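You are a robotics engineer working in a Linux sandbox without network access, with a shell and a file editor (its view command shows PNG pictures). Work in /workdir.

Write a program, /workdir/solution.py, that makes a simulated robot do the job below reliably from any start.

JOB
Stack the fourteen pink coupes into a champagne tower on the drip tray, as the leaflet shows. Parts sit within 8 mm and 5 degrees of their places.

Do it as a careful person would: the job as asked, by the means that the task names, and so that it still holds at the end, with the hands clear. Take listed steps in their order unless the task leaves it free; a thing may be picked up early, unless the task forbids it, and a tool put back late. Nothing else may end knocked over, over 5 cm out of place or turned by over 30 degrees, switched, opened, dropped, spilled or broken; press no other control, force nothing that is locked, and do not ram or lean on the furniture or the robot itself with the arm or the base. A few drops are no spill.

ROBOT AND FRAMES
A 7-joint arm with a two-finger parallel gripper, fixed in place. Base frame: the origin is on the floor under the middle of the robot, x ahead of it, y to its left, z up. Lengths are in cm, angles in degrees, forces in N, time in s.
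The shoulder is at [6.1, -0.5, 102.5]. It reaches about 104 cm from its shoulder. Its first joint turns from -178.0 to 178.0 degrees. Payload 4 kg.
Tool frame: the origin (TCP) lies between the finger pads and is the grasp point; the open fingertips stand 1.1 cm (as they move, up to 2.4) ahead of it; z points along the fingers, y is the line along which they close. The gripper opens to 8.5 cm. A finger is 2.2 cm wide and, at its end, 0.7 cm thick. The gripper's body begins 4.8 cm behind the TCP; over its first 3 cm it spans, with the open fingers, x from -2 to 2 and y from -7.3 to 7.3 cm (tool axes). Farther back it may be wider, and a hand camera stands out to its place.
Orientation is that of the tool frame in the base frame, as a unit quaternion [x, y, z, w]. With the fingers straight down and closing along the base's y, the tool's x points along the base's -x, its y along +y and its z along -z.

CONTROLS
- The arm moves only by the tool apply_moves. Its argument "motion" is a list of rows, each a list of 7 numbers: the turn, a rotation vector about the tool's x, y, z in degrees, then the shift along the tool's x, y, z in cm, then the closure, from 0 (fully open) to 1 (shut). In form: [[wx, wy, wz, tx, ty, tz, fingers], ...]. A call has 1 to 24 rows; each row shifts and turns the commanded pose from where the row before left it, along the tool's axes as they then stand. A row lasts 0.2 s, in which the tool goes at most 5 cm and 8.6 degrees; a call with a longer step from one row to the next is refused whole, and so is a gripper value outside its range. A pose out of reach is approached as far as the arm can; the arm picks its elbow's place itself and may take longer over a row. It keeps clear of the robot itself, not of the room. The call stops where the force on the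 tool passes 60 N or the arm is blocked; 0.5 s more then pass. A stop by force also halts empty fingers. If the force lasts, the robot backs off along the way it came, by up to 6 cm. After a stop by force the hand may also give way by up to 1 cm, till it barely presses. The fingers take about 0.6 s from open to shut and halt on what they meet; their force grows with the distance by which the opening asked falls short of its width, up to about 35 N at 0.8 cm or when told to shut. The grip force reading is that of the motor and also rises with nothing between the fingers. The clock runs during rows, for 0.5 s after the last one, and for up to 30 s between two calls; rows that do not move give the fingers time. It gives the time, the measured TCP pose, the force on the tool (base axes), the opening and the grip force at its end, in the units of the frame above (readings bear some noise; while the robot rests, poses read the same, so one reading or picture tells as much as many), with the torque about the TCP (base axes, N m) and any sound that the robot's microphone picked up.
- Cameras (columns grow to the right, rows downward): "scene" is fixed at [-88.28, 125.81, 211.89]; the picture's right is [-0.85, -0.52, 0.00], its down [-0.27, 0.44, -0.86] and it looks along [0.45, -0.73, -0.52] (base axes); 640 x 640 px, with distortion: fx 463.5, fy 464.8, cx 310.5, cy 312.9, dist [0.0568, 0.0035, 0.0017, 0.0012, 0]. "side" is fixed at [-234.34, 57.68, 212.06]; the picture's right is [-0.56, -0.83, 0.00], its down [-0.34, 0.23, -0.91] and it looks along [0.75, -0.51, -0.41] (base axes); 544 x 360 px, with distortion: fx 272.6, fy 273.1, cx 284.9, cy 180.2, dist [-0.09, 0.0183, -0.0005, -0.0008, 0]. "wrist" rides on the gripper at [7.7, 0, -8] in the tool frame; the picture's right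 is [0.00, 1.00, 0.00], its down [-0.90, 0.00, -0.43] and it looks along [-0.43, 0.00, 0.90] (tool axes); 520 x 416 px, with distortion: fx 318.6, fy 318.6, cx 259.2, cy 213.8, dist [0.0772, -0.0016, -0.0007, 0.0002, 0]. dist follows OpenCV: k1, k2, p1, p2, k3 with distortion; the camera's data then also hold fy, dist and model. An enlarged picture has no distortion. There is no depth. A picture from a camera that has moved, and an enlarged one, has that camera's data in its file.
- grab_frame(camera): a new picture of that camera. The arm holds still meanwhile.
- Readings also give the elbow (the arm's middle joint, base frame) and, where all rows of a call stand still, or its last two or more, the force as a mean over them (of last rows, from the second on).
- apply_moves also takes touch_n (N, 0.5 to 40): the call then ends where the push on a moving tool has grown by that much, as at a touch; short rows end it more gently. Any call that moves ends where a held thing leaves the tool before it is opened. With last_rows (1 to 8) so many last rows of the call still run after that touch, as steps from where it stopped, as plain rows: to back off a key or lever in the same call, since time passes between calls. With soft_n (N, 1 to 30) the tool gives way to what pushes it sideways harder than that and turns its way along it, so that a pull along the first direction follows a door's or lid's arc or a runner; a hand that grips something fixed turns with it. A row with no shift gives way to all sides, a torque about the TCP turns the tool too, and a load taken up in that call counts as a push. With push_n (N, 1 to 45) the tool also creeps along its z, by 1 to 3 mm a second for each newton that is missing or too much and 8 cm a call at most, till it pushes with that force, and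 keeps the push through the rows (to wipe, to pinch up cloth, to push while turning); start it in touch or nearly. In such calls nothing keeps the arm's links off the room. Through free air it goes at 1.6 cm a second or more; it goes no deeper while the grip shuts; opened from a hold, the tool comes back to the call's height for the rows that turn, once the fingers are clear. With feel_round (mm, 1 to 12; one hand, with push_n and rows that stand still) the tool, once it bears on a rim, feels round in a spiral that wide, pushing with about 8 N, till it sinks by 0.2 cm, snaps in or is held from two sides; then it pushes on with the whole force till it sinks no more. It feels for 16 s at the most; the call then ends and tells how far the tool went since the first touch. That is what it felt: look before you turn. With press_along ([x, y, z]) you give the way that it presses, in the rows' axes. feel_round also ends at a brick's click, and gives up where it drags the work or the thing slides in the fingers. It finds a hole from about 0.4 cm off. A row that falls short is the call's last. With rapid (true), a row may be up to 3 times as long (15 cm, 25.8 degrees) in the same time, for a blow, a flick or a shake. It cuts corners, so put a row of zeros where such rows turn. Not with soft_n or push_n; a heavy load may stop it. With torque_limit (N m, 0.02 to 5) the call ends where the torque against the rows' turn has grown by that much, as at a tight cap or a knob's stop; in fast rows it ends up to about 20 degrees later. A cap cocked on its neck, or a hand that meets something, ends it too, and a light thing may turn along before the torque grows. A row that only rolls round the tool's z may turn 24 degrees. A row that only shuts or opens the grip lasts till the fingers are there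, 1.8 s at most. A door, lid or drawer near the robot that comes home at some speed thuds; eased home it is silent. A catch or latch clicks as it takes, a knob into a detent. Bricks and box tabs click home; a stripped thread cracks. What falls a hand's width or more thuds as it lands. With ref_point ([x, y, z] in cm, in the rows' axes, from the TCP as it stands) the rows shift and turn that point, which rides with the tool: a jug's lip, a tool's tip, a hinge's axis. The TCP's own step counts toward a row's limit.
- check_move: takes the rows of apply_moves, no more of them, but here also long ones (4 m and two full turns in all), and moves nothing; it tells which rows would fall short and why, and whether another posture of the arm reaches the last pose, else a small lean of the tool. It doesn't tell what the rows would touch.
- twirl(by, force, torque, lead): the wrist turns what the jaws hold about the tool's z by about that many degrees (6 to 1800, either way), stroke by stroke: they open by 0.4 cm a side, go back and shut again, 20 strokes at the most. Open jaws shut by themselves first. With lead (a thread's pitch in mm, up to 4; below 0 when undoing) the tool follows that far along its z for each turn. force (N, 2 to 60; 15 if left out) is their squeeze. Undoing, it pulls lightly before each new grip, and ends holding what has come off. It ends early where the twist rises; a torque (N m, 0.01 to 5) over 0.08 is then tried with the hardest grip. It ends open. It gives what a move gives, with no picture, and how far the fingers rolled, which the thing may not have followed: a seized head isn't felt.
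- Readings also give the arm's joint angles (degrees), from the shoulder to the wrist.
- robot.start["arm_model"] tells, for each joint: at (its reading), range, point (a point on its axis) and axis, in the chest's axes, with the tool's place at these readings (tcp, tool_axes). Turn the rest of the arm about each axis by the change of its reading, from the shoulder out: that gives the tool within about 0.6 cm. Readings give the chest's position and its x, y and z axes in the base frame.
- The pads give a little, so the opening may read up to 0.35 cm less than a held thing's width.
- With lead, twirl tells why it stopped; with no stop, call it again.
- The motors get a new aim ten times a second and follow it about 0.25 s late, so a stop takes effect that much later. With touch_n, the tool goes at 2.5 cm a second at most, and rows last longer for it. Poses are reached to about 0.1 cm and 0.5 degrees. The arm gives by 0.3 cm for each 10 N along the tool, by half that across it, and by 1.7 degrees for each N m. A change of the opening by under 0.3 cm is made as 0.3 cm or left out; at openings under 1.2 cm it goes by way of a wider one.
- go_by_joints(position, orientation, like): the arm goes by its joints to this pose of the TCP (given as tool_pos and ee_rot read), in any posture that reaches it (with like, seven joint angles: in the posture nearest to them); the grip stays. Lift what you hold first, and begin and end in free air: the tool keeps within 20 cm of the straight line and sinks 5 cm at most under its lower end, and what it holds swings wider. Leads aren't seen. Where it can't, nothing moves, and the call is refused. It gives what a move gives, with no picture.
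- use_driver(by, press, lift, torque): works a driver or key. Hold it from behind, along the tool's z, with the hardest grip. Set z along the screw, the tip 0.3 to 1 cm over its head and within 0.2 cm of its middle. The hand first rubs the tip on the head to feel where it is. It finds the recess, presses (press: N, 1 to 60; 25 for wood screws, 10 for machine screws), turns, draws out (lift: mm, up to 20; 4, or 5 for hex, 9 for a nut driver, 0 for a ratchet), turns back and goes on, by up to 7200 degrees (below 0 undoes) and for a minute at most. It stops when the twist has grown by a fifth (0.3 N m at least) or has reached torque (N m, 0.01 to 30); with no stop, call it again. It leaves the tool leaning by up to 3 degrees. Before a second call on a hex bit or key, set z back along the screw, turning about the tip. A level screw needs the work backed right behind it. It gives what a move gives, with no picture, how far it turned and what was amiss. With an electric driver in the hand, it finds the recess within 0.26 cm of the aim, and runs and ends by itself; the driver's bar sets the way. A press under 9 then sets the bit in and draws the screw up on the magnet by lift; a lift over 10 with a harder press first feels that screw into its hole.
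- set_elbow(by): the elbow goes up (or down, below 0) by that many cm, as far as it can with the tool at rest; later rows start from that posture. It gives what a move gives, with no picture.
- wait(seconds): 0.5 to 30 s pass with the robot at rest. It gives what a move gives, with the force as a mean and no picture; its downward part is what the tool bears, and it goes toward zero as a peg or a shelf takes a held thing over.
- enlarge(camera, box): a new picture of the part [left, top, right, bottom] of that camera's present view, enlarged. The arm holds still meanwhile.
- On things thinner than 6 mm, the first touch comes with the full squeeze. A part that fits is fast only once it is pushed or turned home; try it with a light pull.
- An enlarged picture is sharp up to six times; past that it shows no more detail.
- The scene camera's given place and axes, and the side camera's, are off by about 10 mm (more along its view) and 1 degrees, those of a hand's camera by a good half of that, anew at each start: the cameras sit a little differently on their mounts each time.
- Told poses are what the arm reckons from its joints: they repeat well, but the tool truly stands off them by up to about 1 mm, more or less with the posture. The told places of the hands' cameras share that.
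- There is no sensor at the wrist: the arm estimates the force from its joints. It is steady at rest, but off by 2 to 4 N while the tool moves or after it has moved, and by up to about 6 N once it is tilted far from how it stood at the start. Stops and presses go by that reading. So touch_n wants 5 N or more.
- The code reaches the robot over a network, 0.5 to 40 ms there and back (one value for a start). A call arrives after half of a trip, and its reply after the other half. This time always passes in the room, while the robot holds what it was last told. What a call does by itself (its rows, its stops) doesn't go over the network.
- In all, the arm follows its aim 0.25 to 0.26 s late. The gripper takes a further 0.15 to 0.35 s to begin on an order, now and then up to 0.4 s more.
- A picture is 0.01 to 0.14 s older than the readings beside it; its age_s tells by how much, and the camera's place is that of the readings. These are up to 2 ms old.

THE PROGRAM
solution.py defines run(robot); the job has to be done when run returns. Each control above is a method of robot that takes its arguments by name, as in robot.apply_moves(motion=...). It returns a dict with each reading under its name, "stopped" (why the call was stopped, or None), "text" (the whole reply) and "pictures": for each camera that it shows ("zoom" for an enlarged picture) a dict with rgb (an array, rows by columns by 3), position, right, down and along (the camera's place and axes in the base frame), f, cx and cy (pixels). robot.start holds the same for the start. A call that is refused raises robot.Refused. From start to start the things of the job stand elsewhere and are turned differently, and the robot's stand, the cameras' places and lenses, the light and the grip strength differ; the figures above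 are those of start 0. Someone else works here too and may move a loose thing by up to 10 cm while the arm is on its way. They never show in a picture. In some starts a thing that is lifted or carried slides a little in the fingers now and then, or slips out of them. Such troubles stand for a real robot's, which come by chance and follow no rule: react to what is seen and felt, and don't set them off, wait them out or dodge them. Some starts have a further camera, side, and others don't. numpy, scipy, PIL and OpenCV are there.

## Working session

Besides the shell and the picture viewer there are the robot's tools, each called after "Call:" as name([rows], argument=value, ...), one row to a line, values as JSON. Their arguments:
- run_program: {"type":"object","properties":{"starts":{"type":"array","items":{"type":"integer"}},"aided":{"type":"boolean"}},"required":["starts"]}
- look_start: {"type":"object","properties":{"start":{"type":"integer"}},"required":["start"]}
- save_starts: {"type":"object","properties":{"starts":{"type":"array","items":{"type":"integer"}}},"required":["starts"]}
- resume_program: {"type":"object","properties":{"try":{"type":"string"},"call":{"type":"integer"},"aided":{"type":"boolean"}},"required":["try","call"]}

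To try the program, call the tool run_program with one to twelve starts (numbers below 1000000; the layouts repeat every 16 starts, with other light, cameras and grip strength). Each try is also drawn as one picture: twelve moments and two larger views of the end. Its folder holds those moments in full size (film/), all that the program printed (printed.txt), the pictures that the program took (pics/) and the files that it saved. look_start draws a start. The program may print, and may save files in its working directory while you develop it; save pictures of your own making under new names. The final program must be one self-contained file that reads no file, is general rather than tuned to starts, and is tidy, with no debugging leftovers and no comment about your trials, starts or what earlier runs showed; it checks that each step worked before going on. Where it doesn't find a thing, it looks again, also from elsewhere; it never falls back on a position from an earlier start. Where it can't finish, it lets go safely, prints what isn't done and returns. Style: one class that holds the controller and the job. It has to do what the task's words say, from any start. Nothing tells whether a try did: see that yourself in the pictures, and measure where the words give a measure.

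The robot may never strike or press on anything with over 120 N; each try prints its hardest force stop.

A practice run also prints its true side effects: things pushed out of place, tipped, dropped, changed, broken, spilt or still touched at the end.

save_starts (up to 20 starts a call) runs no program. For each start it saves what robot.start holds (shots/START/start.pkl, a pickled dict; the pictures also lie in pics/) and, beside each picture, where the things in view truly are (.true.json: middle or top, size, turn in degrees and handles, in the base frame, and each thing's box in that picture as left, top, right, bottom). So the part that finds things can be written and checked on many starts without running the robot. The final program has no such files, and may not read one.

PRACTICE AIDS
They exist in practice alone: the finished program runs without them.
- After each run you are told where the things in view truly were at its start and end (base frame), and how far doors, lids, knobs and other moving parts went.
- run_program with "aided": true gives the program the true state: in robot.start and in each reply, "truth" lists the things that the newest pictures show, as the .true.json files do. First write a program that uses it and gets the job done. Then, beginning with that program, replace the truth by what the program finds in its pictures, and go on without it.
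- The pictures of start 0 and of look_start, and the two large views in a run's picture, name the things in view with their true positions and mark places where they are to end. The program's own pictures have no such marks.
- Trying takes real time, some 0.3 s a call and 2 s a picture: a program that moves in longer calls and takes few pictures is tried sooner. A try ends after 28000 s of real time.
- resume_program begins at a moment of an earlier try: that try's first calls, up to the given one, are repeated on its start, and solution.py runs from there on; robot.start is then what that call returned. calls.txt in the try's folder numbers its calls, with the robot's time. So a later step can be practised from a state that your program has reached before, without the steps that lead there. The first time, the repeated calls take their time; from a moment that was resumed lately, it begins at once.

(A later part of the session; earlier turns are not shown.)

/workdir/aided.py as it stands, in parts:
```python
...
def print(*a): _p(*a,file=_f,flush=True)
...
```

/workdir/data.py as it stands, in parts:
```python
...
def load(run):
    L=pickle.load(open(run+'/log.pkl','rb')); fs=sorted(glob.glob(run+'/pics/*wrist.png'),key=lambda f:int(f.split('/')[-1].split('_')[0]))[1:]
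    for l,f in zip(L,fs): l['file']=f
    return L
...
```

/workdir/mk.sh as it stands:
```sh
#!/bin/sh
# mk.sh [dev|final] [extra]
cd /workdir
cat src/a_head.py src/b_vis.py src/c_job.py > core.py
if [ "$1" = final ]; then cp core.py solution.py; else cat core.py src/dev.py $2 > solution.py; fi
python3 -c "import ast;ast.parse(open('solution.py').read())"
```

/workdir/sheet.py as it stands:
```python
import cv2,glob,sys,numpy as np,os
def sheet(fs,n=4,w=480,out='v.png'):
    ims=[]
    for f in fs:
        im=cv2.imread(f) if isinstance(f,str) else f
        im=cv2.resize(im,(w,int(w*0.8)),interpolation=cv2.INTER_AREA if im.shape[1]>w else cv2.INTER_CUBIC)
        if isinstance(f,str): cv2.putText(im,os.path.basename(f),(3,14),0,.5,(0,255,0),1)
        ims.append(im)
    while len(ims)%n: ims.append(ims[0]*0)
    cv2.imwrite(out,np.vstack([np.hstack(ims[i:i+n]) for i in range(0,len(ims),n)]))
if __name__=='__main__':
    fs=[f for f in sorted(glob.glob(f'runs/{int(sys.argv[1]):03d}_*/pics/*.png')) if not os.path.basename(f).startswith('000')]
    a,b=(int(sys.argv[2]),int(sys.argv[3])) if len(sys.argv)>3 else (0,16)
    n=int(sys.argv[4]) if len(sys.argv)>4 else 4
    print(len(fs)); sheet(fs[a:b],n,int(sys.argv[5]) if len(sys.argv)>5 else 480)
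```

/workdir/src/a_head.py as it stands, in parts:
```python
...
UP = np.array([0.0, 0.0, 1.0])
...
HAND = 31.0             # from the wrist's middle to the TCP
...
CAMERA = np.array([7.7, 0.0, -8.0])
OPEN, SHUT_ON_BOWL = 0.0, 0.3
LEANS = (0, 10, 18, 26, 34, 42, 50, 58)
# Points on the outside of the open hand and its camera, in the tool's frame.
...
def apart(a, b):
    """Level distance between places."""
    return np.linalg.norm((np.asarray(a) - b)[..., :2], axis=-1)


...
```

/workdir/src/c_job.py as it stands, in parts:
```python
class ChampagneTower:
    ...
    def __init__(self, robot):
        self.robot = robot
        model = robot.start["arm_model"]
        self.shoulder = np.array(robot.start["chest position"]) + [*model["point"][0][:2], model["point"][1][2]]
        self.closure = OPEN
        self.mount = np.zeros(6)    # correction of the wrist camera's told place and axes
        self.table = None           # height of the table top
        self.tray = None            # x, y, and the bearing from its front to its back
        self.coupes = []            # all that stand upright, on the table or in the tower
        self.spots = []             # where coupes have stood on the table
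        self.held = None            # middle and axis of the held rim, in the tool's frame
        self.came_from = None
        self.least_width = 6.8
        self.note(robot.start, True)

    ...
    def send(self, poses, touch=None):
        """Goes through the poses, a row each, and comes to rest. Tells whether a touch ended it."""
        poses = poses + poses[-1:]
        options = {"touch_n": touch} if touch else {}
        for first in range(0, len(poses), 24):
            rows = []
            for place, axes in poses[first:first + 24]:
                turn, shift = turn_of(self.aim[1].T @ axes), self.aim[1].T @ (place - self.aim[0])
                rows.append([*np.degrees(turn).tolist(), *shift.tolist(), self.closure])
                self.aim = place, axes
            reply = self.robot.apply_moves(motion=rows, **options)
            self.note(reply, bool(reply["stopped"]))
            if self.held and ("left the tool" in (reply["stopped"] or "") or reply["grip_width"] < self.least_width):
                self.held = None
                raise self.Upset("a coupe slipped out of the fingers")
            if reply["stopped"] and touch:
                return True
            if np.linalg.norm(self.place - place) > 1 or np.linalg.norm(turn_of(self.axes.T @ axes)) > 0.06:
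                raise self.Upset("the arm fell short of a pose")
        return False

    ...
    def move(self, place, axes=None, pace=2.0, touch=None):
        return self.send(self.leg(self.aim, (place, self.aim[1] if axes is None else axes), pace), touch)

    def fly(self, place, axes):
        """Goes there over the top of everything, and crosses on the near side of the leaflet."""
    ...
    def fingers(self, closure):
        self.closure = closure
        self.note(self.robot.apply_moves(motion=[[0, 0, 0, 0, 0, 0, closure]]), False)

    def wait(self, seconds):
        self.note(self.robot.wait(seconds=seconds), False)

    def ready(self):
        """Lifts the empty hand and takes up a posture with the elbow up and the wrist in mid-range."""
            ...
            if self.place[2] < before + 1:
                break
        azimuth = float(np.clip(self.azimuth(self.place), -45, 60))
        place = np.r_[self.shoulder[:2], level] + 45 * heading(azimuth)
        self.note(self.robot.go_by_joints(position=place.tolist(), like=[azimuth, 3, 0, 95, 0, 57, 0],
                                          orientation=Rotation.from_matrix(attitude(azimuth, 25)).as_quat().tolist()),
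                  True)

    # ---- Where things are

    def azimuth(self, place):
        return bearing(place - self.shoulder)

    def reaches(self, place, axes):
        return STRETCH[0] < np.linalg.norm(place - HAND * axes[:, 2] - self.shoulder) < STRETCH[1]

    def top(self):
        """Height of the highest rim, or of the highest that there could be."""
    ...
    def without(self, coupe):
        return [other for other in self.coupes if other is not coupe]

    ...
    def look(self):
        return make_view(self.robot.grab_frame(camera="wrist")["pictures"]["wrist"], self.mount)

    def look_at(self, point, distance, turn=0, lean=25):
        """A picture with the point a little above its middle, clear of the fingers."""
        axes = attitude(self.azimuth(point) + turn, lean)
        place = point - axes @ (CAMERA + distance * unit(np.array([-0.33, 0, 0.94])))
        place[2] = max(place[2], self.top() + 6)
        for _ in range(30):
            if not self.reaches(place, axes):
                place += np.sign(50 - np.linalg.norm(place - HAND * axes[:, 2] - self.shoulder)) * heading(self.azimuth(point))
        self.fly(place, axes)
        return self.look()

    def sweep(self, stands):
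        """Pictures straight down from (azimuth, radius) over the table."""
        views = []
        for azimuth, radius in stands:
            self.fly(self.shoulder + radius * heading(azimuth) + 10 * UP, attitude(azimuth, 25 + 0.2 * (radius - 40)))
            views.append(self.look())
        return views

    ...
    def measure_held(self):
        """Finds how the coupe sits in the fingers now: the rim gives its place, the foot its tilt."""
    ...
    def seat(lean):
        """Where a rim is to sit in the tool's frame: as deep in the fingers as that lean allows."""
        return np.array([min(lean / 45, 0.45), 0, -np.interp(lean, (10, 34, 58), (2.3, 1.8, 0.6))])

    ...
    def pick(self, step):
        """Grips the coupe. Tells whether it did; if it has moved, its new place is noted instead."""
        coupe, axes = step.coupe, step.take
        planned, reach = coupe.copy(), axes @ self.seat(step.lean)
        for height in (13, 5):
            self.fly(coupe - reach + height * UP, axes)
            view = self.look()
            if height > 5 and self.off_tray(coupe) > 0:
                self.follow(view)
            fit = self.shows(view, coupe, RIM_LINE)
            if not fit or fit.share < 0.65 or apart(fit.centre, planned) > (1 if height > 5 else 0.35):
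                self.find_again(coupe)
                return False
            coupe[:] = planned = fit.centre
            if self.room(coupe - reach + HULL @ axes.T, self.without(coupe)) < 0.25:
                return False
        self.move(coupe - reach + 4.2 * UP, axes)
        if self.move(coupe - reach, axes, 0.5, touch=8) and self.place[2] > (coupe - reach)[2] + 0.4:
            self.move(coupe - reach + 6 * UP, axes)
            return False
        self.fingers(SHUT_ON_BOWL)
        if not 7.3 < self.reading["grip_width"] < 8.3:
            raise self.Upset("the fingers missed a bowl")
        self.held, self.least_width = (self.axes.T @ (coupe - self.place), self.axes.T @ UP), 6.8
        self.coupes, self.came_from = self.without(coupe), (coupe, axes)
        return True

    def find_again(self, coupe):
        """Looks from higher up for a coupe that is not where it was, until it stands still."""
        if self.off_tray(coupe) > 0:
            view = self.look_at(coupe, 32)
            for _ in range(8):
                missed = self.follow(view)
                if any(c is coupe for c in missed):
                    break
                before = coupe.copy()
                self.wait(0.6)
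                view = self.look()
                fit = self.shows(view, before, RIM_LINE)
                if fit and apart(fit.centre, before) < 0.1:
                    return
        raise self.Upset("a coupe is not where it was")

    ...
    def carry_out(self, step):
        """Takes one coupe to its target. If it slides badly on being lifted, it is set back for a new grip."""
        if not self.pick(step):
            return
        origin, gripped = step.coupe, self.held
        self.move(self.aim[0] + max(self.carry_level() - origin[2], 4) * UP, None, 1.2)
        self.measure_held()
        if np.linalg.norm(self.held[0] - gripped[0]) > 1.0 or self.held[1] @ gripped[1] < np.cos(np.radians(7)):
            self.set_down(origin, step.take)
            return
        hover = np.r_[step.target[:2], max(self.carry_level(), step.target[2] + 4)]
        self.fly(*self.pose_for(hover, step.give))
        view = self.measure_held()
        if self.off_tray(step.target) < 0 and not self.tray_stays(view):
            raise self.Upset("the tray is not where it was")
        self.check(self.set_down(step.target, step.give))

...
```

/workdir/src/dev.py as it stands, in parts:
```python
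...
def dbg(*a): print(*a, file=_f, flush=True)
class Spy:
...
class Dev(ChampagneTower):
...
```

```bash
cd /workdir && grep -n -B12 -A12 'UPSET a coupe slipped' runs/011_start10/dbg.txt | cut -c1-230; grep -n -B12 -A40 'UPSET a coupe slipped' runs/011_start11/dbg.txt | cut -c1-230
```

```text
62-   HELD [ 0.03 -0.07  0.04] tilt [ 0.53 -0.51] rim [50.27 30.01 84.32] share 0.53/0.60 foot 0.89
63-      #75 apply t 142.7 [50.72, 29.81, 82.43] q [ 80  52  54 100 -26  35 -49] F [-1.2, 1.6, 3.4] w 8.51 0.2  
64-      #76 apply t 144.7 [50.71, 29.81, 86.96] q [ 82  48  57  98 -23  41 -49] F [-0.1, -1.0, 0.4] w 8.51 0.0  
65-      #77 apply t 146.4 [50.59, 29.85, 94.91] q [ 84  42  62  92 -17  51 -51] F [-1.5, 0.4, -1.8] w 8.51 0.0  
66-   PLACED 1 [0.   0.02 0.  ]
67-=== step [ 79.78 -17.32  83.84] -> [56.08 24.05 84.34] slot 2 lean 18 turns [0, -50]
68-      #79 apply t 151.6 [79.91, -17.42, 94.72] q [ -4  57  34  39 -32  71  12] F [-0.6, 0.1, 1.6] w 8.51 0.0  
69-      #81 apply t 153.4 [80.01, -17.47, 86.74] q [ -2  61  34  47 -35  61  15] F [0.6, -0.5, 2.0] w 8.51 0.0  
70-      #83 apply t 154.4 [80.02, -17.47, 85.97] q [ -2  61  34  48 -35  60  15] F [0.5, 0.7, 1.6] w 8.51 0.0  
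71-      #84 apply t 157.4 [80.05, -17.49, 81.78] q [ -2  64  32  50 -36  55  16] F [-0.9, -1.5, 2.3] w 8.51 0.1  
72-      #85 apply t 158.5 [80.06, -17.47, 81.81] q [ -2  64  32  50 -36  55  17] F [-1.4, -0.5, 2.0] w 7.92 26.2  
73-      #86 apply t 160.5 [80.13, -17.49, 89.85] q [ -3  59  33  44 -33  65  13] F [-1.7, -0.7, 2.4] w 5.91 0.1 stopped in row 8: the held thing left the tool; the commande 
74:UPSET a coupe slipped out of the fingers
75-CLEAR
76-      #87 apply t 161.7 [80.13, -17.5, 89.82] q [ -3  59  33  44 -33  65  13] F [-0.9, 0.1, 1.9] w 8.51 0.1  
77-      #88 apply t 162.9 [74.3, -16.15, 95.83] q [  1  47  34  59 -30  63  16] F [-0.6, 1.4, 2.6] w 8.51 0.1  
78-      #89 apply t 164.1 [68.39, -14.65, 101.8] q [  5  36  36  68 -26  64  16] F [-2.3, -0.1, 1.9] w 8.51 0.0  
79-      #90 apply t 165.2 [62.58, -13.32, 107.9] q [ 10  26  39  74 -21  68  15] F [-1.6, 0.7, 0.8] w 8.51 0.0  
80-      #91 apply t 166.3 [56.78, -11.93, 113.88] q [ 15  17  41  76 -15  73  11] F [-0.3, -0.3, 0.1] w 8.51 0.0  
81-      #92 go_by t 168.9 [49.8, -10.22, 114.46] q [-7  1  6 93  0 61  0] F [0.9, -0.4, 2.1] w 8.51 0.1  
82-      #93 apply t 172.4 [45.97, -47.64, 112.47] q [-39  22  18  73 -10  57   8] F [0.3, -0.9, 2.8] w 8.51 0.0  
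83-      #95 apply t 175.6 [64.3, -21.19, 112.5] q [-15  21   7  73  -4  57   3] F [0.7, -0.7, 3.4] w 8.51 0.0  
84-      #97 apply t 178.8 [67.16, 10.71, 112.49] q [ 8 22 -3 72  2 56 -1] F [-0.5, 1.0, 2.8] w 8.51 0.0  
85-      #99 apply t 182.0 [53.48, 39.82, 112.54] q [ 31  22 -13  72   7  56  -5] F [0.1, -0.7, 2.4] w 8.51 0.0  
86-      #101 apply t 185.1 [27.15, 58.27, 112.46] q [ 56  23 -23  72  13  57  -9] F [-0.3, -1.1, 0.8] w 8.51 0.0  
--
146-   HELD [ 0.04 -0.09 -0.03] tilt [-0.06  0.02] rim [38.39 30.17 84.31] share 0.46/0.55 foot 0.29
147-      #171 apply t 302.9 [38.57, 30.24, 81.99] q [ 68  34  35 117 -40  30  38] F [-0.8, 0.3, 1.5] w 8.51 0.1  
148-      #172 apply t 304.8 [38.56, 30.18, 86.26] q [ 72  29  40 114 -34  36  32] F [0.1, 1.1, 0.2] w 8.51 0.0  
149-      #173 apply t 306.6 [38.57, 30.14, 94.27] q [ 79  22  48 108 -23  49  23] F [-1.5, -0.7, -0.4] w 8.51 0.0  
150-   PLACED 3 [0.05 0.   0.  ]
151-=== step [48.81 49.62 83.84] -> [44.2  24.15 84.34] slot 4 lean 0 turns [0, -35]
152-      #175 apply t 309.3 [48.81, 49.59, 94.54] q [ 60  56  38  40 -31  90  12] F [0.1, -1.8, 0.5] w 8.51 0.0  
153-      #177 apply t 310.6 [48.79, 49.6, 86.47] q [ 62  59  38  50 -33  80  16] F [-1.2, -0.5, 0.0] w 8.51 0.0  
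154-      #179 apply t 311.6 [48.88, 49.63, 85.75] q [ 62  60  38  50 -33  79  16] F [0.1, 1.2, 3.7] w 8.51 0.1  
155-      #180 apply t 314.5 [48.89, 49.58, 81.53] q [ 62  62  37  53 -34  74  16] F [-0.5, 1.0, 2.1] w 8.51 0.0  
156-      #181 apply t 315.6 [48.9, 49.63, 81.55] q [ 62  62  37  53 -34  74  16] F [-0.3, 3.4, 0.0] w 7.72 24.4  
157-      #182 apply t 318.0 [48.89, 49.57, 92.09] q [ 61  57  39  44 -32  87  13] F [0.4, 0.5, 1.6] w 5.91 0.2 stopped in row 10: the held thing left the tool; the command 
158:UPSET a coupe slipped out of the fingers
159-CLEAR
160-      #183 apply t 319.3 [48.87, 49.58, 92.12] q [ 61  57  39  43 -32  87  13] F [1.9, -0.9, 1.4] w 8.51 0.3  
161-      #184 apply t 320.4 [44.84, 45.03, 98.07] q [ 66  45  40  57 -27  85  16] F [-0.3, 1.6, 0.4] w 8.51 0.0  
162-      #185 apply t 321.6 [40.96, 40.49, 104.06] q [ 71  35  43  66 -23  87  16] F [1.9, 1.3, 2.1] w 8.51 0.1  
163-      #186 apply t 322.7 [41.01, 40.46, 110.05] q [ 68  34  42  54 -23  98  14] F [0.2, 0.5, 1.9] w 8.51 0.1  
164-      #187 apply t 323.9 [41.02, 40.52, 116.0] q [ 63  36  41  39 -24 110  12] F [0.3, 1.2, 3.0] w 8.51 0.1  
165-      #188 go_by t 327.0 [35.41, 34.03, 114.49] q [50  1  1 93  0 61  0] F [-0.9, 1.6, 2.9] w 8.51 0.1  
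166-      #189 apply t 332.6 [56.19, -31.3, 112.87] q [-10  19  33  78 -16  58  12] F [0.0, 1.6, 1.0] w 8.51 0.1  
167-      #190 apply t 334.8 [46.14, -47.49, 112.42] q [-26  24  39  73 -22  59  15] F [0.8, 0.0, 0.0] w 8.51 0.0  
168-      #192 apply t 337.9 [64.45, -21.17, 112.5] q [ -1  23  30  73 -17  58  12] F [-2.0, 0.2, 1.5] w 8.51 0.1  
169-      #194 apply t 341.1 [67.26, 10.78, 112.55] q [ 23  22  20  72 -11  58   8] F [1.2, 0.4, 2.1] w 8.51 0.1  
170-      #196 apply t 344.3 [53.6, 39.9, 112.53] q [46 22 10 72 -6 57  4] F [0.0, -1.3, 2.6] w 8.51 0.1  
302-      #326 apply t 560.0 [21.98, 31.18, 85.51] q [ 71  22   9 121  -3  37   3] F [-0.1, -0.3, 0.3] w 7.96 42.9  
303-      #327 apply t 562.3 [21.97, 31.22, 84.55] q [ 70  23   8 121  -4  35   3] F [-0.1, 0.3, 0.7] w 7.96 42.3 stopped in row 9: the force on the tool changed by as much a 
304-   HELD [ 0.08 -0.01  3.01] tilt [-0.14  0.33] rim [22.03 31.29 83.87] share 0.88/1.00 foot 0.91
305-      #329 apply t 563.3 [21.97, 31.22, 84.55] q [ 70  23   8 121  -4  35   3] F [-0.1, 0.3, 0.4] w 8.53 0.0  
306-      #330 apply t 565.2 [21.92, 31.15, 89.02] q [ 71  18   9 118  -2  44   2] F [-0.9, -0.9, -1.8] w 8.53 0.0  
307-=== step [22.03 31.21 83.84] -> [ 45.65  22.78 103.94] slot 13 lean 0 turns [0, 0]
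308-      #331 apply t 566.3 [22.02, 31.28, 94.58] q [ 69  13   8 112  -2  55   3] F [-0.7, -0.7, -0.3] w 8.53 0.0  
309-      #333 apply t 568.2 [22.0, 31.13, 86.58] q [ 68  21   7 120  -4  40   4] F [-0.9, 0.6, 2.4] w 8.53 0.1  
310-      #335 apply t 569.1 [22.05, 31.23, 85.73] q [ 68  22   6 120  -4  38   5] F [-0.7, 0.1, 1.9] w 8.53 0.0  
311-      #336 apply t 572.0 [22.04, 31.23, 81.55] q [ 68  28   7 123  -6  30   7] F [0.9, -0.3, 0.3] w 8.53 0.0  
312-      #337 apply t 573.1 [22.03, 31.22, 81.51] q [ 68  28   7 123  -6  30   7] F [0.6, -0.2, 0.1] w 8.02 40.9  
313-      #338 apply t 575.6 [22.02, 31.17, 92.17] q [ 69  15   8 115  -3  51   4] F [0.9, 0.1, -0.2] w 5.92 0.0 stopped in row 11: the held thing left the tool; the command 
314:UPSET a coupe slipped out of the fingers
315-CLEAR
316-      #339 apply t 576.7 [22.01, 31.16, 92.17] q [ 69  15   8 115  -3  51   4] F [1.0, 0.2, -0.2] w 8.53 0.1  
317-      #340 apply t 577.8 [21.96, 31.14, 98.26] q [ 69  10   8 108  -2  62   2] F [-0.5, 0.2, 0.1] w 8.53 0.1  
318-      #341 apply t 579.0 [21.98, 31.12, 104.21] q [ 69   7   7 100  -1  73   2] F [-0.5, 0.4, -0.8] w 8.53 0.0  
319-      #342 apply t 580.1 [22.06, 31.15, 110.21] q [68  5  6 91 -1 84  1] F [-0.3, 0.4, -1.3] w 8.53 0.0  
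320-      #343 apply t 581.2 [22.05, 31.23, 116.18] q [68  5  6 80 -1 95  1] F [0.4, -0.8, -0.8] w 8.53 0.1  
321-      #344 go_by t 583.6 [28.49, 38.99, 114.45] q [66  1  6 93 -1 61  1] F [-0.6, -0.2, 1.2] w 8.53 0.1  
322-      #345 apply t 588.9 [59.45, -21.28, 113.18] q [  8  18  42  80 -19  59  15] F [0.1, 0.5, 1.4] w 8.53 0.1  
323-      #346 apply t 591.7 [45.65, -47.51, 112.59] q [-20  25  49  74 -28  60  19] F [0.3, 0.7, 0.2] w 8.53 0.1  
324-      #348 apply t 594.8 [64.27, -21.3, 112.55] q [  5  24  42  74 -24  60  16] F [-0.7, 0.1, 0.5] w 8.53 0.1  
325-      #350 apply t 598.0 [67.09, 10.75, 112.62] q [ 30  23  31  73 -17  58  12] F [-0.1, -1.5, 1.2] w 8.53 0.0  
326-      #352 apply t 601.1 [53.53, 39.89, 112.56] q [ 53  22  21  73 -11  57   8] F [-0.1, -1.0, 2.2] w 8.53 0.1  
327-      #354 apply t 604.2 [27.18, 58.28, 112.57] q [78 21 12 73 -7 57  5] F [1.0, 0.1, 0.6] w 8.53 0.0  
328-      #356 apply t 607.0 [12.92, 39.39, 112.51] q [ 84  -6   4 103   1  58  -1] F [1.4, 0.6, 0.6] w 8.53 0.1  
329-      #358 apply t 609.7 [36.68, 25.73, 112.5] q [ 67  -7  24 103   4  58  -4] F [-1.6, 1.2, 1.6] w 8.53 0.0  
330-      #360 apply t 612.5 [46.08, 0.07, 112.47] q [ 50 -10  42 104  10  59 -10] F [-0.7, 0.9, -0.6] w 8.53 0.1  
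331-      #362 apply t 615.2 [36.64, -25.69, 112.48] q [ 31 -15  55 104  21  61 -21] F [0.7, 1.7, -0.6] w 8.53 0.0  
332-      #364 apply t 620.6 [41.05, 28.3, 115.25] q [ 68  22  21  66  17  97 -96] F [0.0, -1.7, -0.5] w 8.53 0.0  
333-      #366 apply t 624.4 [39.44, 19.2, 115.29] q [ 65 -10  28 100   9  64  -8] F [0.2, 1.5, 0.6] w 8.53 0.1  
334-      #368 apply t 628.3 [48.07, 16.01, 115.29] q [145 -36 102  67  12  96  74] F [-1.0, 1.3, 0.6] w 8.53 0.1  
335-TOWER [(9, 0.16), (10, 0.04), (11, 0.12), (12, 0.11), (0, 0.17), (8, 0.11), (6, 0.14), (2, 0.08), (1, 0.14), (3, 0.03), (4, 0.04), (5, 0.13), (7, 0.11)]
336-STOCK True 9 14 [[21.3, 31.7, 83.8], [45.5, 28.9, 94.1], [51.6, 22.9, 94.1], [39.8, 22.6, 94.1], [45.9, 16.9, 94.1], [45.1, 34.7, 84.3], [46.1, 11.0, 84.3], [33.8, 22.6, 84.3], [57.5, 23.1, 84.3], [51.3, 29.0, 84.3], [39.5, 28
337-=== step [21.33 31.68 83.84] -> [ 45.65  22.78 103.94] slot 13 lean 0 turns [0, 0]
338-      #370 apply t 632.3 [23.95, 31.45, 101.63] q [175 -28  90 106  30  74 -25] F [1.1, 0.1, 0.6] w 8.53 0.0  ['out of reach, approached as far as the arm can: row 11 (row 11: joint 1 at its end (1 is at the shoulder); short b
339-UPSET the arm fell short of a pose
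340-CLEAR
341-      #371 apply t 633.0 [23.96, 31.45, 101.64] q [175 -28  90 106  30  74 -25] F [1.2, 0.4, 0.4] w 8.53 0.0  
342-      #372 apply t 634.1 [23.96, 31.36, 107.68] q [172 -25  86  97  26  83 -21] F [-0.8, 0.7, -0.1] w 8.53 0.0  
343-      #373 apply t 635.3 [23.98, 31.4, 113.68] q [172 -23  84  87  24  93 -18] F [0.3, 0.2, -0.4] w 8.53 0.1  
344-      #374 go_by t 641.0 [28.51, 38.96, 114.49] q [73  0 13 93  0 61  1] F [-0.4, -1.4, 1.7] w 8.53 0.0  
345-      #375 apply t 646.3 [59.32, -21.25, 112.91] q [ 11  19  48  81 -22  59  17] F [0.2, -0.1, -0.6] w 8.53 0.0  
346-      #376 apply t 649.0 [45.61, -47.55, 112.45] q [-18  26  53  74 -31  62  22] F [-0.3, 0.5, -0.7] w 8.53 0.0  
347-      #378 apply t 652.2 [64.16, -21.33, 112.43] q [  8  25  46  74 -27  60  18] F [-1.2, 0.4, 0.1] w 8.53 0.1  
348-      #380 apply t 655.3 [67.06, 10.67, 112.38] q [ 34  24  38  73 -21  59  15] F [0.4, -0.8, -0.3] w 8.53 0.1  
349-      #382 apply t 658.5 [53.51, 39.85, 112.42] q [ 57  22  27  73 -15  58  10] F [2.3, -1.4, 1.1] w 8.53 0.0  
350-      #384 apply t 661.6 [27.24, 58.33, 112.47] q [ 81  22  18  73 -11  57   7] F [1.6, 0.4, 0.4] w 8.53 0.0  
351-      #386 apply t 664.4 [13.01, 39.45, 112.46] q [ 91  -6  10 103   2  58  -1] F [0.4, 1.2, 1.9] w 8.53 0.0  
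352-      #388 apply t 667.1 [36.71, 25.71, 112.6] q [ 74  -8  29 103   6  59  -6] F [-0.2, 0.7, 1.5] w 8.53 0.0  
353-      #390 apply t 669.9 [45.94, 0.01, 112.57] q [ 58 -12  47 104  14  60 -14] F [0.2, 1.8, 0.9] w 8.53 0.2  
354-      #392 apply t 672.6 [36.65, -25.79, 112.65] q [ 38 -18  58 104  25  63 -24] F [1.4, 1.0, -0.3] w 8.53 0.0  
```

```bash
cd /workdir && cat > res.py <<'E'
"""res.py RUN CALL BODYFILE: builds a dev solution that resumes with the state logged before that call"""
import sys,pickle,glob,os,numpy as np
run=glob.glob('runs/%s*'%sys.argv[1])[0]; n=int(sys.argv[2])
L=pickle.load(open(run+'/log.pkl','rb')); l=[l for l in L if l['n']<=n][-1]
first=next(x for x in L if len(x['coupes'])>=13)
A=lambda a:'np.array(%r)'%np.round(a,4).tolist()
open('src/extra.py','w').write(f'''
def run(robot):
    spy = Spy(robot); spy.n = {n}
    spy.start = dict(robot.start, arm_model=dict(point=[[6.1, -0.5, 0], [0, 0, 0.04]]))
    spy.start.setdefault("chest position", [-0.01, 0.0, 102.46])
    s = spy.job = Dev(spy)
    s.mount = {A(l['mount'])}; s.table = {float(l['table'])}; s.tray = {A(l['tray'])}
    s.coupes = list({A(l['coupes'])}); s.spots = list({A(first['coupes'])})
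    try: body(s, spy)
    finally: pickle.dump(spy.log, open('log.pkl', 'wb'))
'''+open(sys.argv[3]).read())
os.system('./mk.sh dev src/extra.py')
E
cat > b1.py <<'E'
def body(s, spy):
    c = min(s.coupes, key=lambda c: apart(c, s.place)); s.coupes = s.without(c)
    axes = s.axes
    for depth, closure in ((2.3, .3), (2.3, 1), (2.7, .3), (2.7, 1), (3.0, 1), (3.3, 1), (3.6, 1)):
        s.move(c - depth * UP, axes, 0.5, touch=8)
        s.fingers(closure); s.wait(0.5); s.look()
        dbg('depth', depth, closure, s.place, s.reading['grip_width'], s.reading['gripper_force'], [t for t in spy.truth if apart(t['centre'], c) < 3])
        s.fingers(0)
E
python3 res.py 011_start10 179 b1.py; python3 - <<'E'
import pickle
s=pickle.load(open('/workdir/shots/0/start.pkl','rb')); print(s['arm_model']['point'][:2], s['chest position'])
E
```

```text
[[6.0, 0.0, -12.84], [6.08, -0.53, 0.0]] [-0.01, 0.0, 102.46]
```

Call:
resume_program(try="011_start10", call=179, aided=true)

```text
start 10: the program ran to its end; ended at 346 s after 35 calls; force stops 0; side effects: none; picture: runs/012_start10/film.png
truly, at the start (base frame, cm): drip tray middle [44.3, 24.1, 74.8], turned -46.0 degrees; champagne coupe middle [26.7, 52.6, 78.9], turned 158.0 degrees; champagne coupe middle [29.9, 39.7, 78.9], turned 127.0 degrees; champagne coupe middle [48.9, 49.5, 78.9], turned 154.0 degrees; champagne coupe middle [12.9, 42.0, 78.9], turned 121.0 degrees; champagne coupe middle [21.9, 67.9, 78.9], turned -19.0 degrees; champagne coupe middle [48.0, 66.5, 78.9], turned -86.0 degrees; champagne coupe middle [7.2, 55.2, 78.9], turned -137.0 degrees; champagne coupe middle [51.9, -0.9, 78.9], turned 137.0 degrees; champagne coupe middle [68.7, 13.1, 78.9], turned 45.0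 degrees; champagne coupe middle [72.4, 25.5, 78.9], turned 123.0 degrees; champagne coupe middle [64.6, -11.7, 78.9], turned -53.0 degrees; champagne coupe middle [74.8, -4.3, 78.9], turned -123.0 degrees; champagne coupe middle [83.1, 10.7, 78.9], turned -119.0 degrees; champagne coupe middle [79.9, -17.4, 78.9], turned -42.0 degrees
truly, at the end (base frame, cm): drip tray middle [44.3, 24.1, 74.8], turned -46.0 degrees; champagne coupe middle [26.7, 52.6, 78.9], turned 158.0 degrees; champagne coupe middle [29.9, 39.7, 78.9], turned 127.0 degrees; champagne coupe middle [48.8, 49.6, 78.9], turned 154.0 degrees; champagne coupe middle [12.9, 42.0, 78.9], turned 121.0 degrees; champagne coupe middle [21.9, 67.9, 78.9], turned -19.0 degrees; champagne coupe middle [44.4, 35.9, 79.4], turned -97.0 degrees; champagne coupe middle [7.2, 55.2, 78.9], turned -137.0 degrees; champagne coupe middle [51.9, -0.9, 78.9], turned 137.0 degrees; champagne coupe middle [68.7, 13.1, 78.9], turned 45.0 degrees; champagne coupe middle [38.4, 30.1, 79.4], turned 148.0 degrees; champagne coupe middle [64.6, -11.7, 78.9], turned -53.0 degrees; champagne coupe middle [74.8, -4.3, 78.9], turned -123.0 degrees; champagne coupe middle [50.2, 30.0, 79.4], turned -152.0 degrees; champagne coupe middle [56.1, 24.1, 79.4], turned -46.0 degrees
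```

```bash
cd /workdir && cut -c1-220 runs/012_start10/dbg.txt; python3 sheet.py 12 0 8 4 440
```

```text
      #180 apply t 314.5 [48.92, 49.66, 81.56] q [ 62  62  37  53 -34  74  17] F [-0.4, 0.6, 2.8] w 8.51 0.0  
      #181 apply t 315.6 [48.91, 49.64, 81.51] q [ 62  62  37  53 -34  74  16] F [-1.2, 1.4, 0.7] w 7.75 23.7  
      #182 wait t 316.7 [48.92, 49.66, 81.52] q [ 62  62  37  53 -34  74  16] F [-1.1, 1.4, 0.7] w 7.75 23.7  
depth 2.3 0.3 [48.92 49.66 81.52] 7.75 23.7 [{'name': 'champagne coupe', 'centre': [48.8, 49.6, 78.9], 'size': [8.0, 8.0, 9.8], 'yaw': 154.0, 'tilt': 0, 'foot_top_z': [74.0, 83.9]}]
      #184 apply t 317.9 [48.92, 49.66, 81.6] q [ 62  62  37  53 -34  74  16] F [1.2, 0.6, 2.4] w 8.51 0.1  
      #185 apply t 318.8 [48.8, 49.61, 81.57] q [ 62  62  37  53 -34  74  17] F [1.8, -0.2, 3.1] w 8.51 0.1  
      #186 apply t 320.6 [48.83, 49.59, 81.51] q [ 62  62  37  53 -34  74  17] F [2.0, -1.2, 2.2] w 7.79 23.4  
      #187 wait t 321.7 [48.83, 49.6, 81.52] q [ 62  62  37  53 -34  74  17] F [2.0, -1.1, 2.2] w 7.79 22.7  
depth 2.3 1 [48.83 49.6  81.52] 7.79 22.7 [{'name': 'champagne coupe', 'centre': [48.8, 49.6, 78.9], 'size': [8.0, 8.0, 9.8], 'yaw': 154.0, 'tilt': 0, 'foot_top_z': [74.0, 83.8]}]
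      #189 apply t 322.6 [48.84, 49.61, 81.56] q [ 62  62  37  53 -34  74  17] F [2.0, -1.0, 2.2] w 8.51 0.1  
      #190 apply t 323.6 [48.86, 49.63, 81.16] q [ 62  62  36  53 -34  73  17] F [-0.4, 1.5, 2.6] w 8.51 0.0  
      #191 apply t 324.7 [48.87, 49.65, 81.11] q [ 63  62  37  53 -33  73  17] F [0.4, -0.3, 2.5] w 7.72 22.5  
      #192 wait t 325.7 [48.87, 49.64, 81.11] q [ 63  62  37  53 -33  73  17] F [0.0, -0.8, 2.5] w 7.72 23.2  
depth 2.7 0.3 [48.87 49.64 81.11] 7.72 23.2 [{'name': 'champagne coupe', 'centre': [48.8, 49.6, 78.9], 'size': [8.0, 8.0, 9.8], 'yaw': 154.0, 'tilt': 0, 'foot_top_z': [74.0, 83.8]}]
      #194 apply t 326.9 [48.87, 49.65, 81.12] q [ 63  62  37  53 -33  73  17] F [0.2, -0.8, 2.4] w 8.51 0.1  
      #195 apply t 327.9 [48.82, 49.56, 81.22] q [ 62  62  36  54 -34  73  17] F [-0.9, 1.1, 2.2] w 8.51 0.1  
      #196 apply t 329.5 [48.81, 49.56, 81.09] q [ 62  62  36  54 -34  72  17] F [0.4, 1.3, 1.8] w 7.72 22.6  
      #197 wait t 330.5 [48.81, 49.56, 81.11] q [ 62  62  36  54 -34  72  17] F [0.4, 1.3, 1.8] w 7.72 23.1  
depth 2.7 1 [48.81 49.56 81.11] 7.72 23.1 [{'name': 'champagne coupe', 'centre': [48.8, 49.5, 78.9], 'size': [8.0, 8.0, 9.8], 'yaw': 154.0, 'tilt': 0, 'foot_top_z': [74.0, 83.8]}]
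      #199 apply t 331.5 [48.84, 49.59, 81.2] q [ 62  62  36  54 -34  73  17] F [-0.6, 1.7, 2.1] w 8.51 0.1  
      #200 apply t 332.4 [48.83, 49.61, 80.88] q [ 62  63  36  53 -33  73  17] F [0.2, 1.1, 0.5] w 8.51 0.1  
      #201 apply t 334.3 [48.82, 49.62, 80.91] q [ 62  63  36  52 -33  73  16] F [-0.1, 0.7, 0.1] w 7.52 24.4  
      #202 wait t 335.3 [48.82, 49.62, 80.91] q [ 62  63  36  52 -33  73  16] F [-0.1, 0.6, 0.0] w 7.52 24.6  
depth 3.0 1 [48.82 49.62 80.91] 7.52 24.6 [{'name': 'champagne coupe', 'centre': [48.8, 49.5, 78.9], 'size': [8.0, 8.0, 9.8], 'yaw': 154.0, 'tilt': 0, 'foot_top_z': [74.0, 83.8]}]
      #204 apply t 336.5 [48.82, 49.61, 80.91] q [ 62  63  36  52 -33  73  16] F [-0.1, 0.6, -0.1] w 8.51 0.0  
      #205 apply t 337.4 [48.83, 49.63, 80.5] q [ 63  63  36  54 -33  72  17] F [-0.5, 1.1, 2.4] w 8.51 0.1  
      #206 apply t 339.0 [48.89, 49.66, 80.73] q [ 62  63  36  53 -33  72  17] F [-1.4, 0.7, 4.4] w 7.66 22.0  
      #207 wait t 340.1 [48.89, 49.66, 80.73] q [ 62  63  36  53 -33  72  17] F [-1.3, 0.8, 4.4] w 7.66 22.6  
depth 3.3 1 [48.89 49.66 80.73] 7.66 22.6 [{'name': 'champagne coupe', 'centre': [48.8, 49.6, 78.9], 'size': [8.0, 8.0, 9.8], 'yaw': 154.0, 'tilt': 0, 'foot_top_z': [74.0, 83.8]}]
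      #209 apply t 341.2 [48.88, 49.63, 80.54] q [ 62  63  36  53 -34  72  17] F [1.8, 0.8, 1.8] w 8.51 0.1  
      #210 apply t 342.2 [48.83, 49.66, 80.2] q [ 62  63  36  54 -34  72  17] F [-0.1, -0.9, 2.3] w 8.51 0.1  
      #211 apply t 343.8 [48.93, 49.68, 80.58] q [ 63  63  38  53 -35  72  18] F [-0.2, -0.4, 6.1] w 7.79 20.7  
      #212 wait t 344.8 [48.93, 49.68, 80.58] q [ 63  63  38  53 -35  72  18] F [-0.2, -0.5, 6.1] w 7.79 21.3  
depth 3.6 1 [48.93 49.68 80.58] 7.79 21.3 [{'name': 'champagne coupe', 'centre': [48.9, 49.6, 78.9], 'size': [8.0, 8.0, 9.8], 'yaw': 154.0, 'tilt': 0, 'foot_top_z': [74.0, 83.8]}]
      #214 apply t 346.4 [48.9, 49.66, 80.58] q [ 63  63  38  54 -35  72  18] F [-0.8, 0.3, 0.5] w 8.51 0.0  
7
```

View /workdir/v.png

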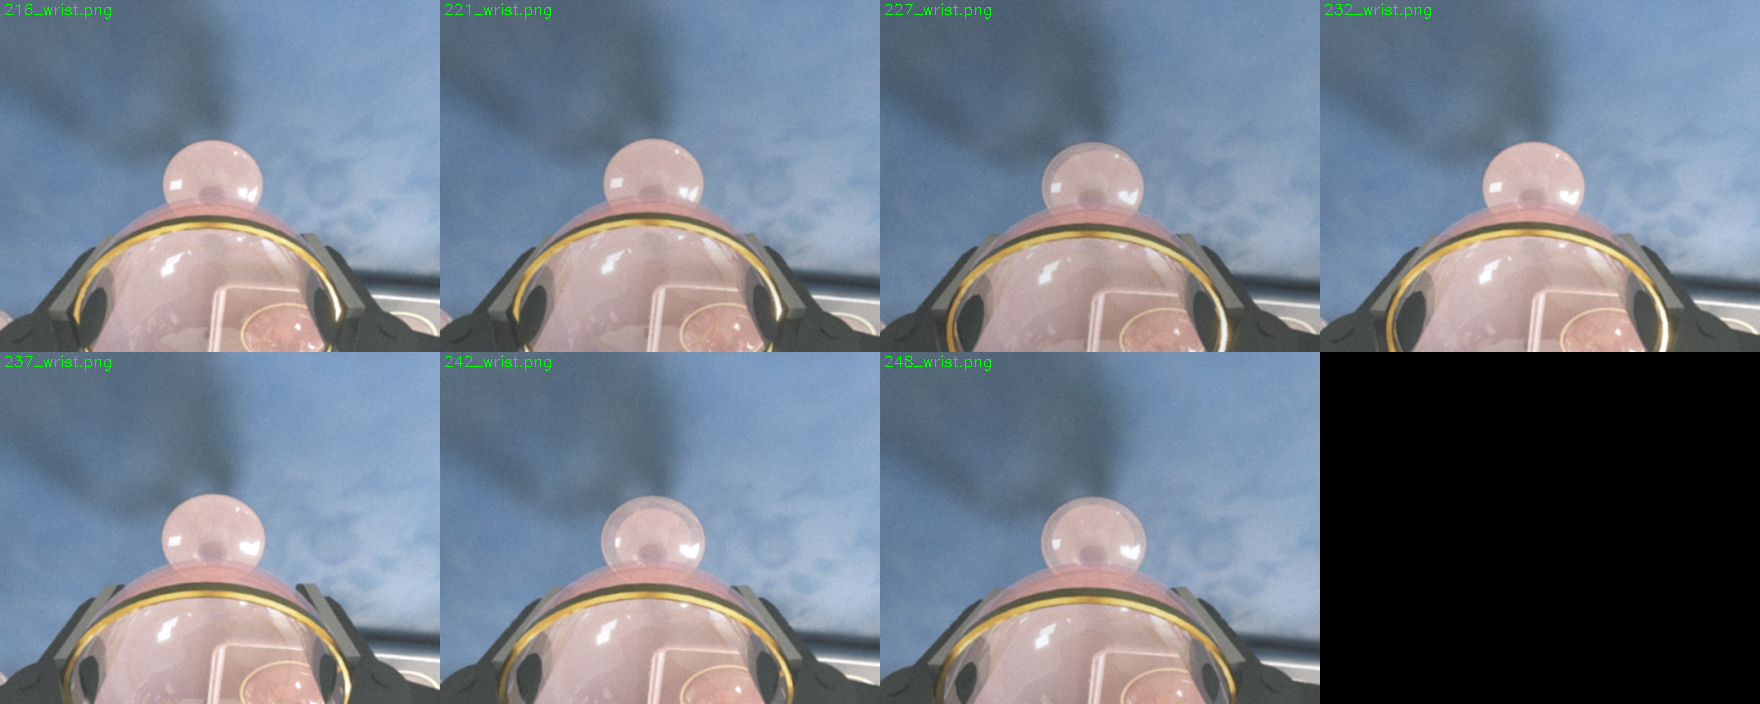

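```bash
cd /workdir && cat > b1.py <<'E'
def body(s, spy):
    c = min(s.coupes, key=lambda c: apart(c, s.place)); s.coupes = s.without(c)
    axes = s.axes
    s.move(c - 3.0 * UP, axes, 0.5, touch=8)
    s.fingers(1.0)
    s.held = (s.axes.T @ (c - s.place), s.axes.T @ UP); s.g0 = s.held
    try:
        s.move(s.aim[0] + 14 * UP, None, 1.2); s.measure_held()
    except s.Upset as e: dbg(e)
    s.wait(2); s.look(); dbg([t for t in spy.truth if apart(t['centre'], c) < 8])
E
python3 res.py 011_start10 179 b1.py
```

```text
(no output)
```

Call:
resume_program(try="011_start10", call=179, aided=true)

```text
start 10: the program ran to its end; ended at 323 s after 6 calls; force stops 0; side effects: tower coupe is still touched; picture: runs/013_start10/film.png
truly, at the start (base frame, cm): drip tray middle [44.3, 24.1, 74.8], turned -46.0 degrees; champagne coupe middle [26.7, 52.6, 78.9], turned 158.0 degrees; champagne coupe middle [29.9, 39.7, 78.9], turned 127.0 degrees; champagne coupe middle [48.9, 49.5, 78.9], turned 154.0 degrees; champagne coupe middle [12.9, 42.0, 78.9], turned 121.0 degrees; champagne coupe middle [21.9, 67.9, 78.9], turned -19.0 degrees; champagne coupe middle [48.0, 66.5, 78.9], turned -86.0 degrees; champagne coupe middle [7.2, 55.2, 78.9], turned -137.0 degrees; champagne coupe middle [51.9, -0.9, 78.9], turned 137.0 degrees; champagne coupe middle [68.7, 13.1, 78.9], turned 45.0 degrees; champagne coupe middle [72.4, 25.5, 78.9], turned 123.0 degrees; champagne coupe middle [64.6, -11.7, 78.9], turned -53.0 degrees; champagne coupe middle [74.8, -4.3, 78.9], turned -123.0 degrees; champagne coupe middle [83.1, 10.7, 78.9], turned -119.0 degrees; champagne coupe middle [79.9, -17.4, 78.9], turned -42.0 degrees
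truly, at the end (base frame, cm): drip tray middle [44.3, 24.1, 74.8], turned -46.0 degrees; champagne coupe middle [26.7, 52.6, 78.9], turned 158.0 degrees; champagne coupe middle [29.9, 39.7, 78.9], turned 127.0 degrees; champagne coupe middle [48.8, 49.6, 92.8], turned 154.0 degrees; champagne coupe middle [12.9, 42.0, 78.9], turned 121.0 degrees; champagne coupe middle [21.9, 67.9, 78.9], turned -19.0 degrees; champagne coupe middle [44.4, 35.9, 79.4], turned -97.0 degrees; champagne coupe middle [7.2, 55.2, 78.9], turned -137.0 degrees; champagne coupe middle [51.9, -0.9, 78.9], turned 137.0 degrees; champagne coupe middle [68.7, 13.1, 78.9], turned 45.0 degrees; champagne coupe middle [38.4, 30.1, 79.4], turned 148.0 degrees; champagne coupe middle [64.6, -11.7, 78.9], turned -53.0 degrees; champagne coupe middle [74.8, -4.3, 78.9], turned -123.0 degrees; champagne coupe middle [50.2, 30.0, 79.4], turned -152.0 degrees; champagne coupe middle [56.1, 24.1, 79.4], turned -46.0 degrees
```

```bash
cd /workdir && cut -c1-250 runs/013_start10/dbg.txt
```

```text
      #180 apply t 314.7 [48.9, 49.6, 80.85] q [ 62  63  36  53 -34  73  17] F [1.1, 1.3, 2.9] w 8.51 0.0  
      #181 apply t 316.3 [48.94, 49.65, 80.89] q [ 62  63  36  53 -34  73  16] F [1.7, 1.4, 3.0] w 7.52 24.2  
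      #182 apply t 319.9 [48.85, 49.62, 94.83] q [ 60  56  38  39 -31  91  12] F [-1.1, 0.6, 0.3] w 7.56 24.4  
   HELD [-0.01  0.02  0.1 ] tilt [ 0.15 -0.72] rim [48.76 49.57 97.68] share 0.45/0.48 foot 0.90
      #184 wait t 322.5 [48.84, 49.62, 94.81] q [ 60  56  38  39 -31  91  12] F [-1.1, 0.6, 0.4] w 7.56 24.4  
[{'name': 'champagne coupe', 'centre': [48.8, 49.6, 92.8], 'size': [8.0, 8.0, 9.8], 'yaw': 154.0, 'tilt': 0, 'foot_top_z': [87.9, 97.8]}]
```

```bash
cd /workdir && sed -i 's/c - 3.0 \* UP/c - 2.3 * UP/; s/fingers(1.0)/fingers(0.3)/' b1.py && python3 res.py 011_start10 179 b1.py
```

```text
(no output)
```

Call:
resume_program(try="011_start10", call=179, aided=true)

```text
start 10: the program ran to its end; ended at 322 s after 6 calls; force stops 0; side effects: tower coupe is still touched; picture: runs/014_start10/film.png
truly, at the start (base frame, cm): drip tray middle [44.3, 24.1, 74.8], turned -46.0 degrees; champagne coupe middle [26.7, 52.6, 78.9], turned 158.0 degrees; champagne coupe middle [29.9, 39.7, 78.9], turned 127.0 degrees; champagne coupe middle [48.9, 49.5, 78.9], turned 154.0 degrees; champagne coupe middle [12.9, 42.0, 78.9], turned 121.0 degrees; champagne coupe middle [21.9, 67.9, 78.9], turned -19.0 degrees; champagne coupe middle [48.0, 66.5, 78.9], turned -86.0 degrees; champagne coupe middle [7.2, 55.2, 78.9], turned -137.0 degrees; champagne coupe middle [51.9, -0.9, 78.9], turned 137.0 degrees; champagne coupe middle [68.7, 13.1, 78.9], turned 45.0 degrees; champagne coupe middle [72.4, 25.5, 78.9], turned 123.0 degrees; champagne coupe middle [64.6, -11.7, 78.9], turned -53.0 degrees; champagne coupe middle [74.8, -4.3, 78.9], turned -123.0 degrees; champagne coupe middle [83.1, 10.7, 78.9], turned -119.0 degrees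; champagne coupe middle [79.9, -17.4, 78.9], turned -42.0 degrees
truly, at the end (base frame, cm): drip tray middle [44.3, 24.1, 74.8], turned -46.0 degrees; champagne coupe middle [26.7, 52.6, 78.9], turned 158.0 degrees; champagne coupe middle [29.9, 39.7, 78.9], turned 127.0 degrees; champagne coupe middle [48.8, 49.6, 93.0], turned 154.0 degrees; champagne coupe middle [12.9, 42.0, 78.9], turned 121.0 degrees; champagne coupe middle [21.9, 67.9, 78.9], turned -19.0 degrees; champagne coupe middle [44.4, 35.9, 79.4], turned -97.0 degrees; champagne coupe middle [7.2, 55.2, 78.9], turned -137.0 degrees; champagne coupe middle [51.9, -0.9, 78.9], turned 137.0 degrees; champagne coupe middle [68.7, 13.1, 78.9], turned 45.0 degrees; champagne coupe middle [38.4, 30.1, 79.4], turned 148.0 degrees; champagne coupe middle [64.6, -11.7, 78.9], turned -53.0 degrees; champagne coupe middle [74.8, -4.3, 78.9], turned -123.0 degrees; champagne coupe middle [50.2, 30.0, 79.4], turned -152.0 degrees; champagne coupe middle [56.1, 24.1, 79.4], turned -46.0 degrees
```

```bash
cd /workdir && cut -c1-250 runs/014_start10/dbg.txt
```

```text
      #180 apply t 314.5 [48.93, 49.59, 81.54] q [ 62  62  37  53 -34  74  17] F [-1.0, 0.6, 2.0] w 8.51 0.0  
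      #181 apply t 315.6 [48.93, 49.64, 81.55] q [ 62  62  37  53 -34  74  16] F [-0.3, 2.5, 0.4] w 7.72 24.2  
      #182 apply t 319.2 [48.84, 49.65, 95.6] q [ 60  56  38  38 -31  92  11] F [-0.4, 0.2, 0.8] w 7.79 23.5  
   HELD [-0.03  0.01  0.06] tilt [-0.1  -0.56] rim [48.74 49.6  97.83] share 0.49/0.55 foot 0.77
      #184 wait t 321.8 [48.84, 49.66, 95.58] q [ 60  56  38  38 -31  92  11] F [-0.4, 0.2, 0.8] w 7.79 23.6  
[{'name': 'champagne coupe', 'centre': [48.8, 49.6, 93.0], 'size': [8.0, 8.0, 9.8], 'yaw': 154.0, 'tilt': 0, 'foot_top_z': [88.1, 97.9]}]
```

```bash
cd /workdir && python3 - <<'E'
s=open('src/a_head.py').read()
s=s.replace("OPEN, SHUT_ON_BOWL = 0.0, 0.3\n","OPEN, SHUT_ON_BOWL = 0.0, 0.24\nBOWL_WIDTHS = (7.1, 8.3)  # openings that tell of a bowl between the fingers\n")
open('src/a_head.py','w').write(s)
s=open('src/c_job.py').read()
s=s.replace("        self.least_width = 6.8\n","")
s=s.replace('reply["grip_width"] < self.least_width','reply["grip_width"] < BOWL_WIDTHS[0]')
s=s.replace('if not 7.3 < self.reading["grip_width"] < 8.3:','if not BOWL_WIDTHS[0] < self.reading["grip_width"] < BOWL_WIDTHS[1]:')
s=s.replace("self.held, self.least_width = (self.axes.T @ (coupe - self.place), self.axes.T @ UP), 6.8","self.held = self.axes.T @ (coupe - self.place), self.axes.T @ UP")
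s=s.replace('''    # ---- Where things are
''','''    def untwist(self):
        """Goes back to the ready posture if the shoulder's joints have wound up against each other."""
        joints = self.reading["joint angles"]
        if abs(joints[2]) > 65 or abs(joints[0] - self.azimuth(self.place - HAND * self.axes[:, 2])) > 50:
            self.ready()

    # ---- Where things are
''')
s=s.replace('''        self.fly(place, axes)
        return self.look()
''','''        self.untwist()
        self.fly(place, axes)
        return self.look()
''')
s=s.replace('''        for azimuth, radius in stands:
''','''        for azimuth, radius in stands:
            self.untwist()
''')
s=s.replace('''        planned, reach = coupe.copy(), axes @ self.seat(step.lean)
''','''        planned, reach = coupe.copy(), axes @ self.seat(step.lean)
        self.untwist()
''')
s=s.replace("np.linalg.norm(self.held[0] - gripped[0]) > 1.0","np.linalg.norm(self.held[0] - gripped[0]) > 1.5")
s=s.replace("for _ in range(8):\n            try:","for _ in range(12):\n            try:")
open('src/c_job.py','w').write(s)
E
./mk.sh dev
```

```text
(no output)
```

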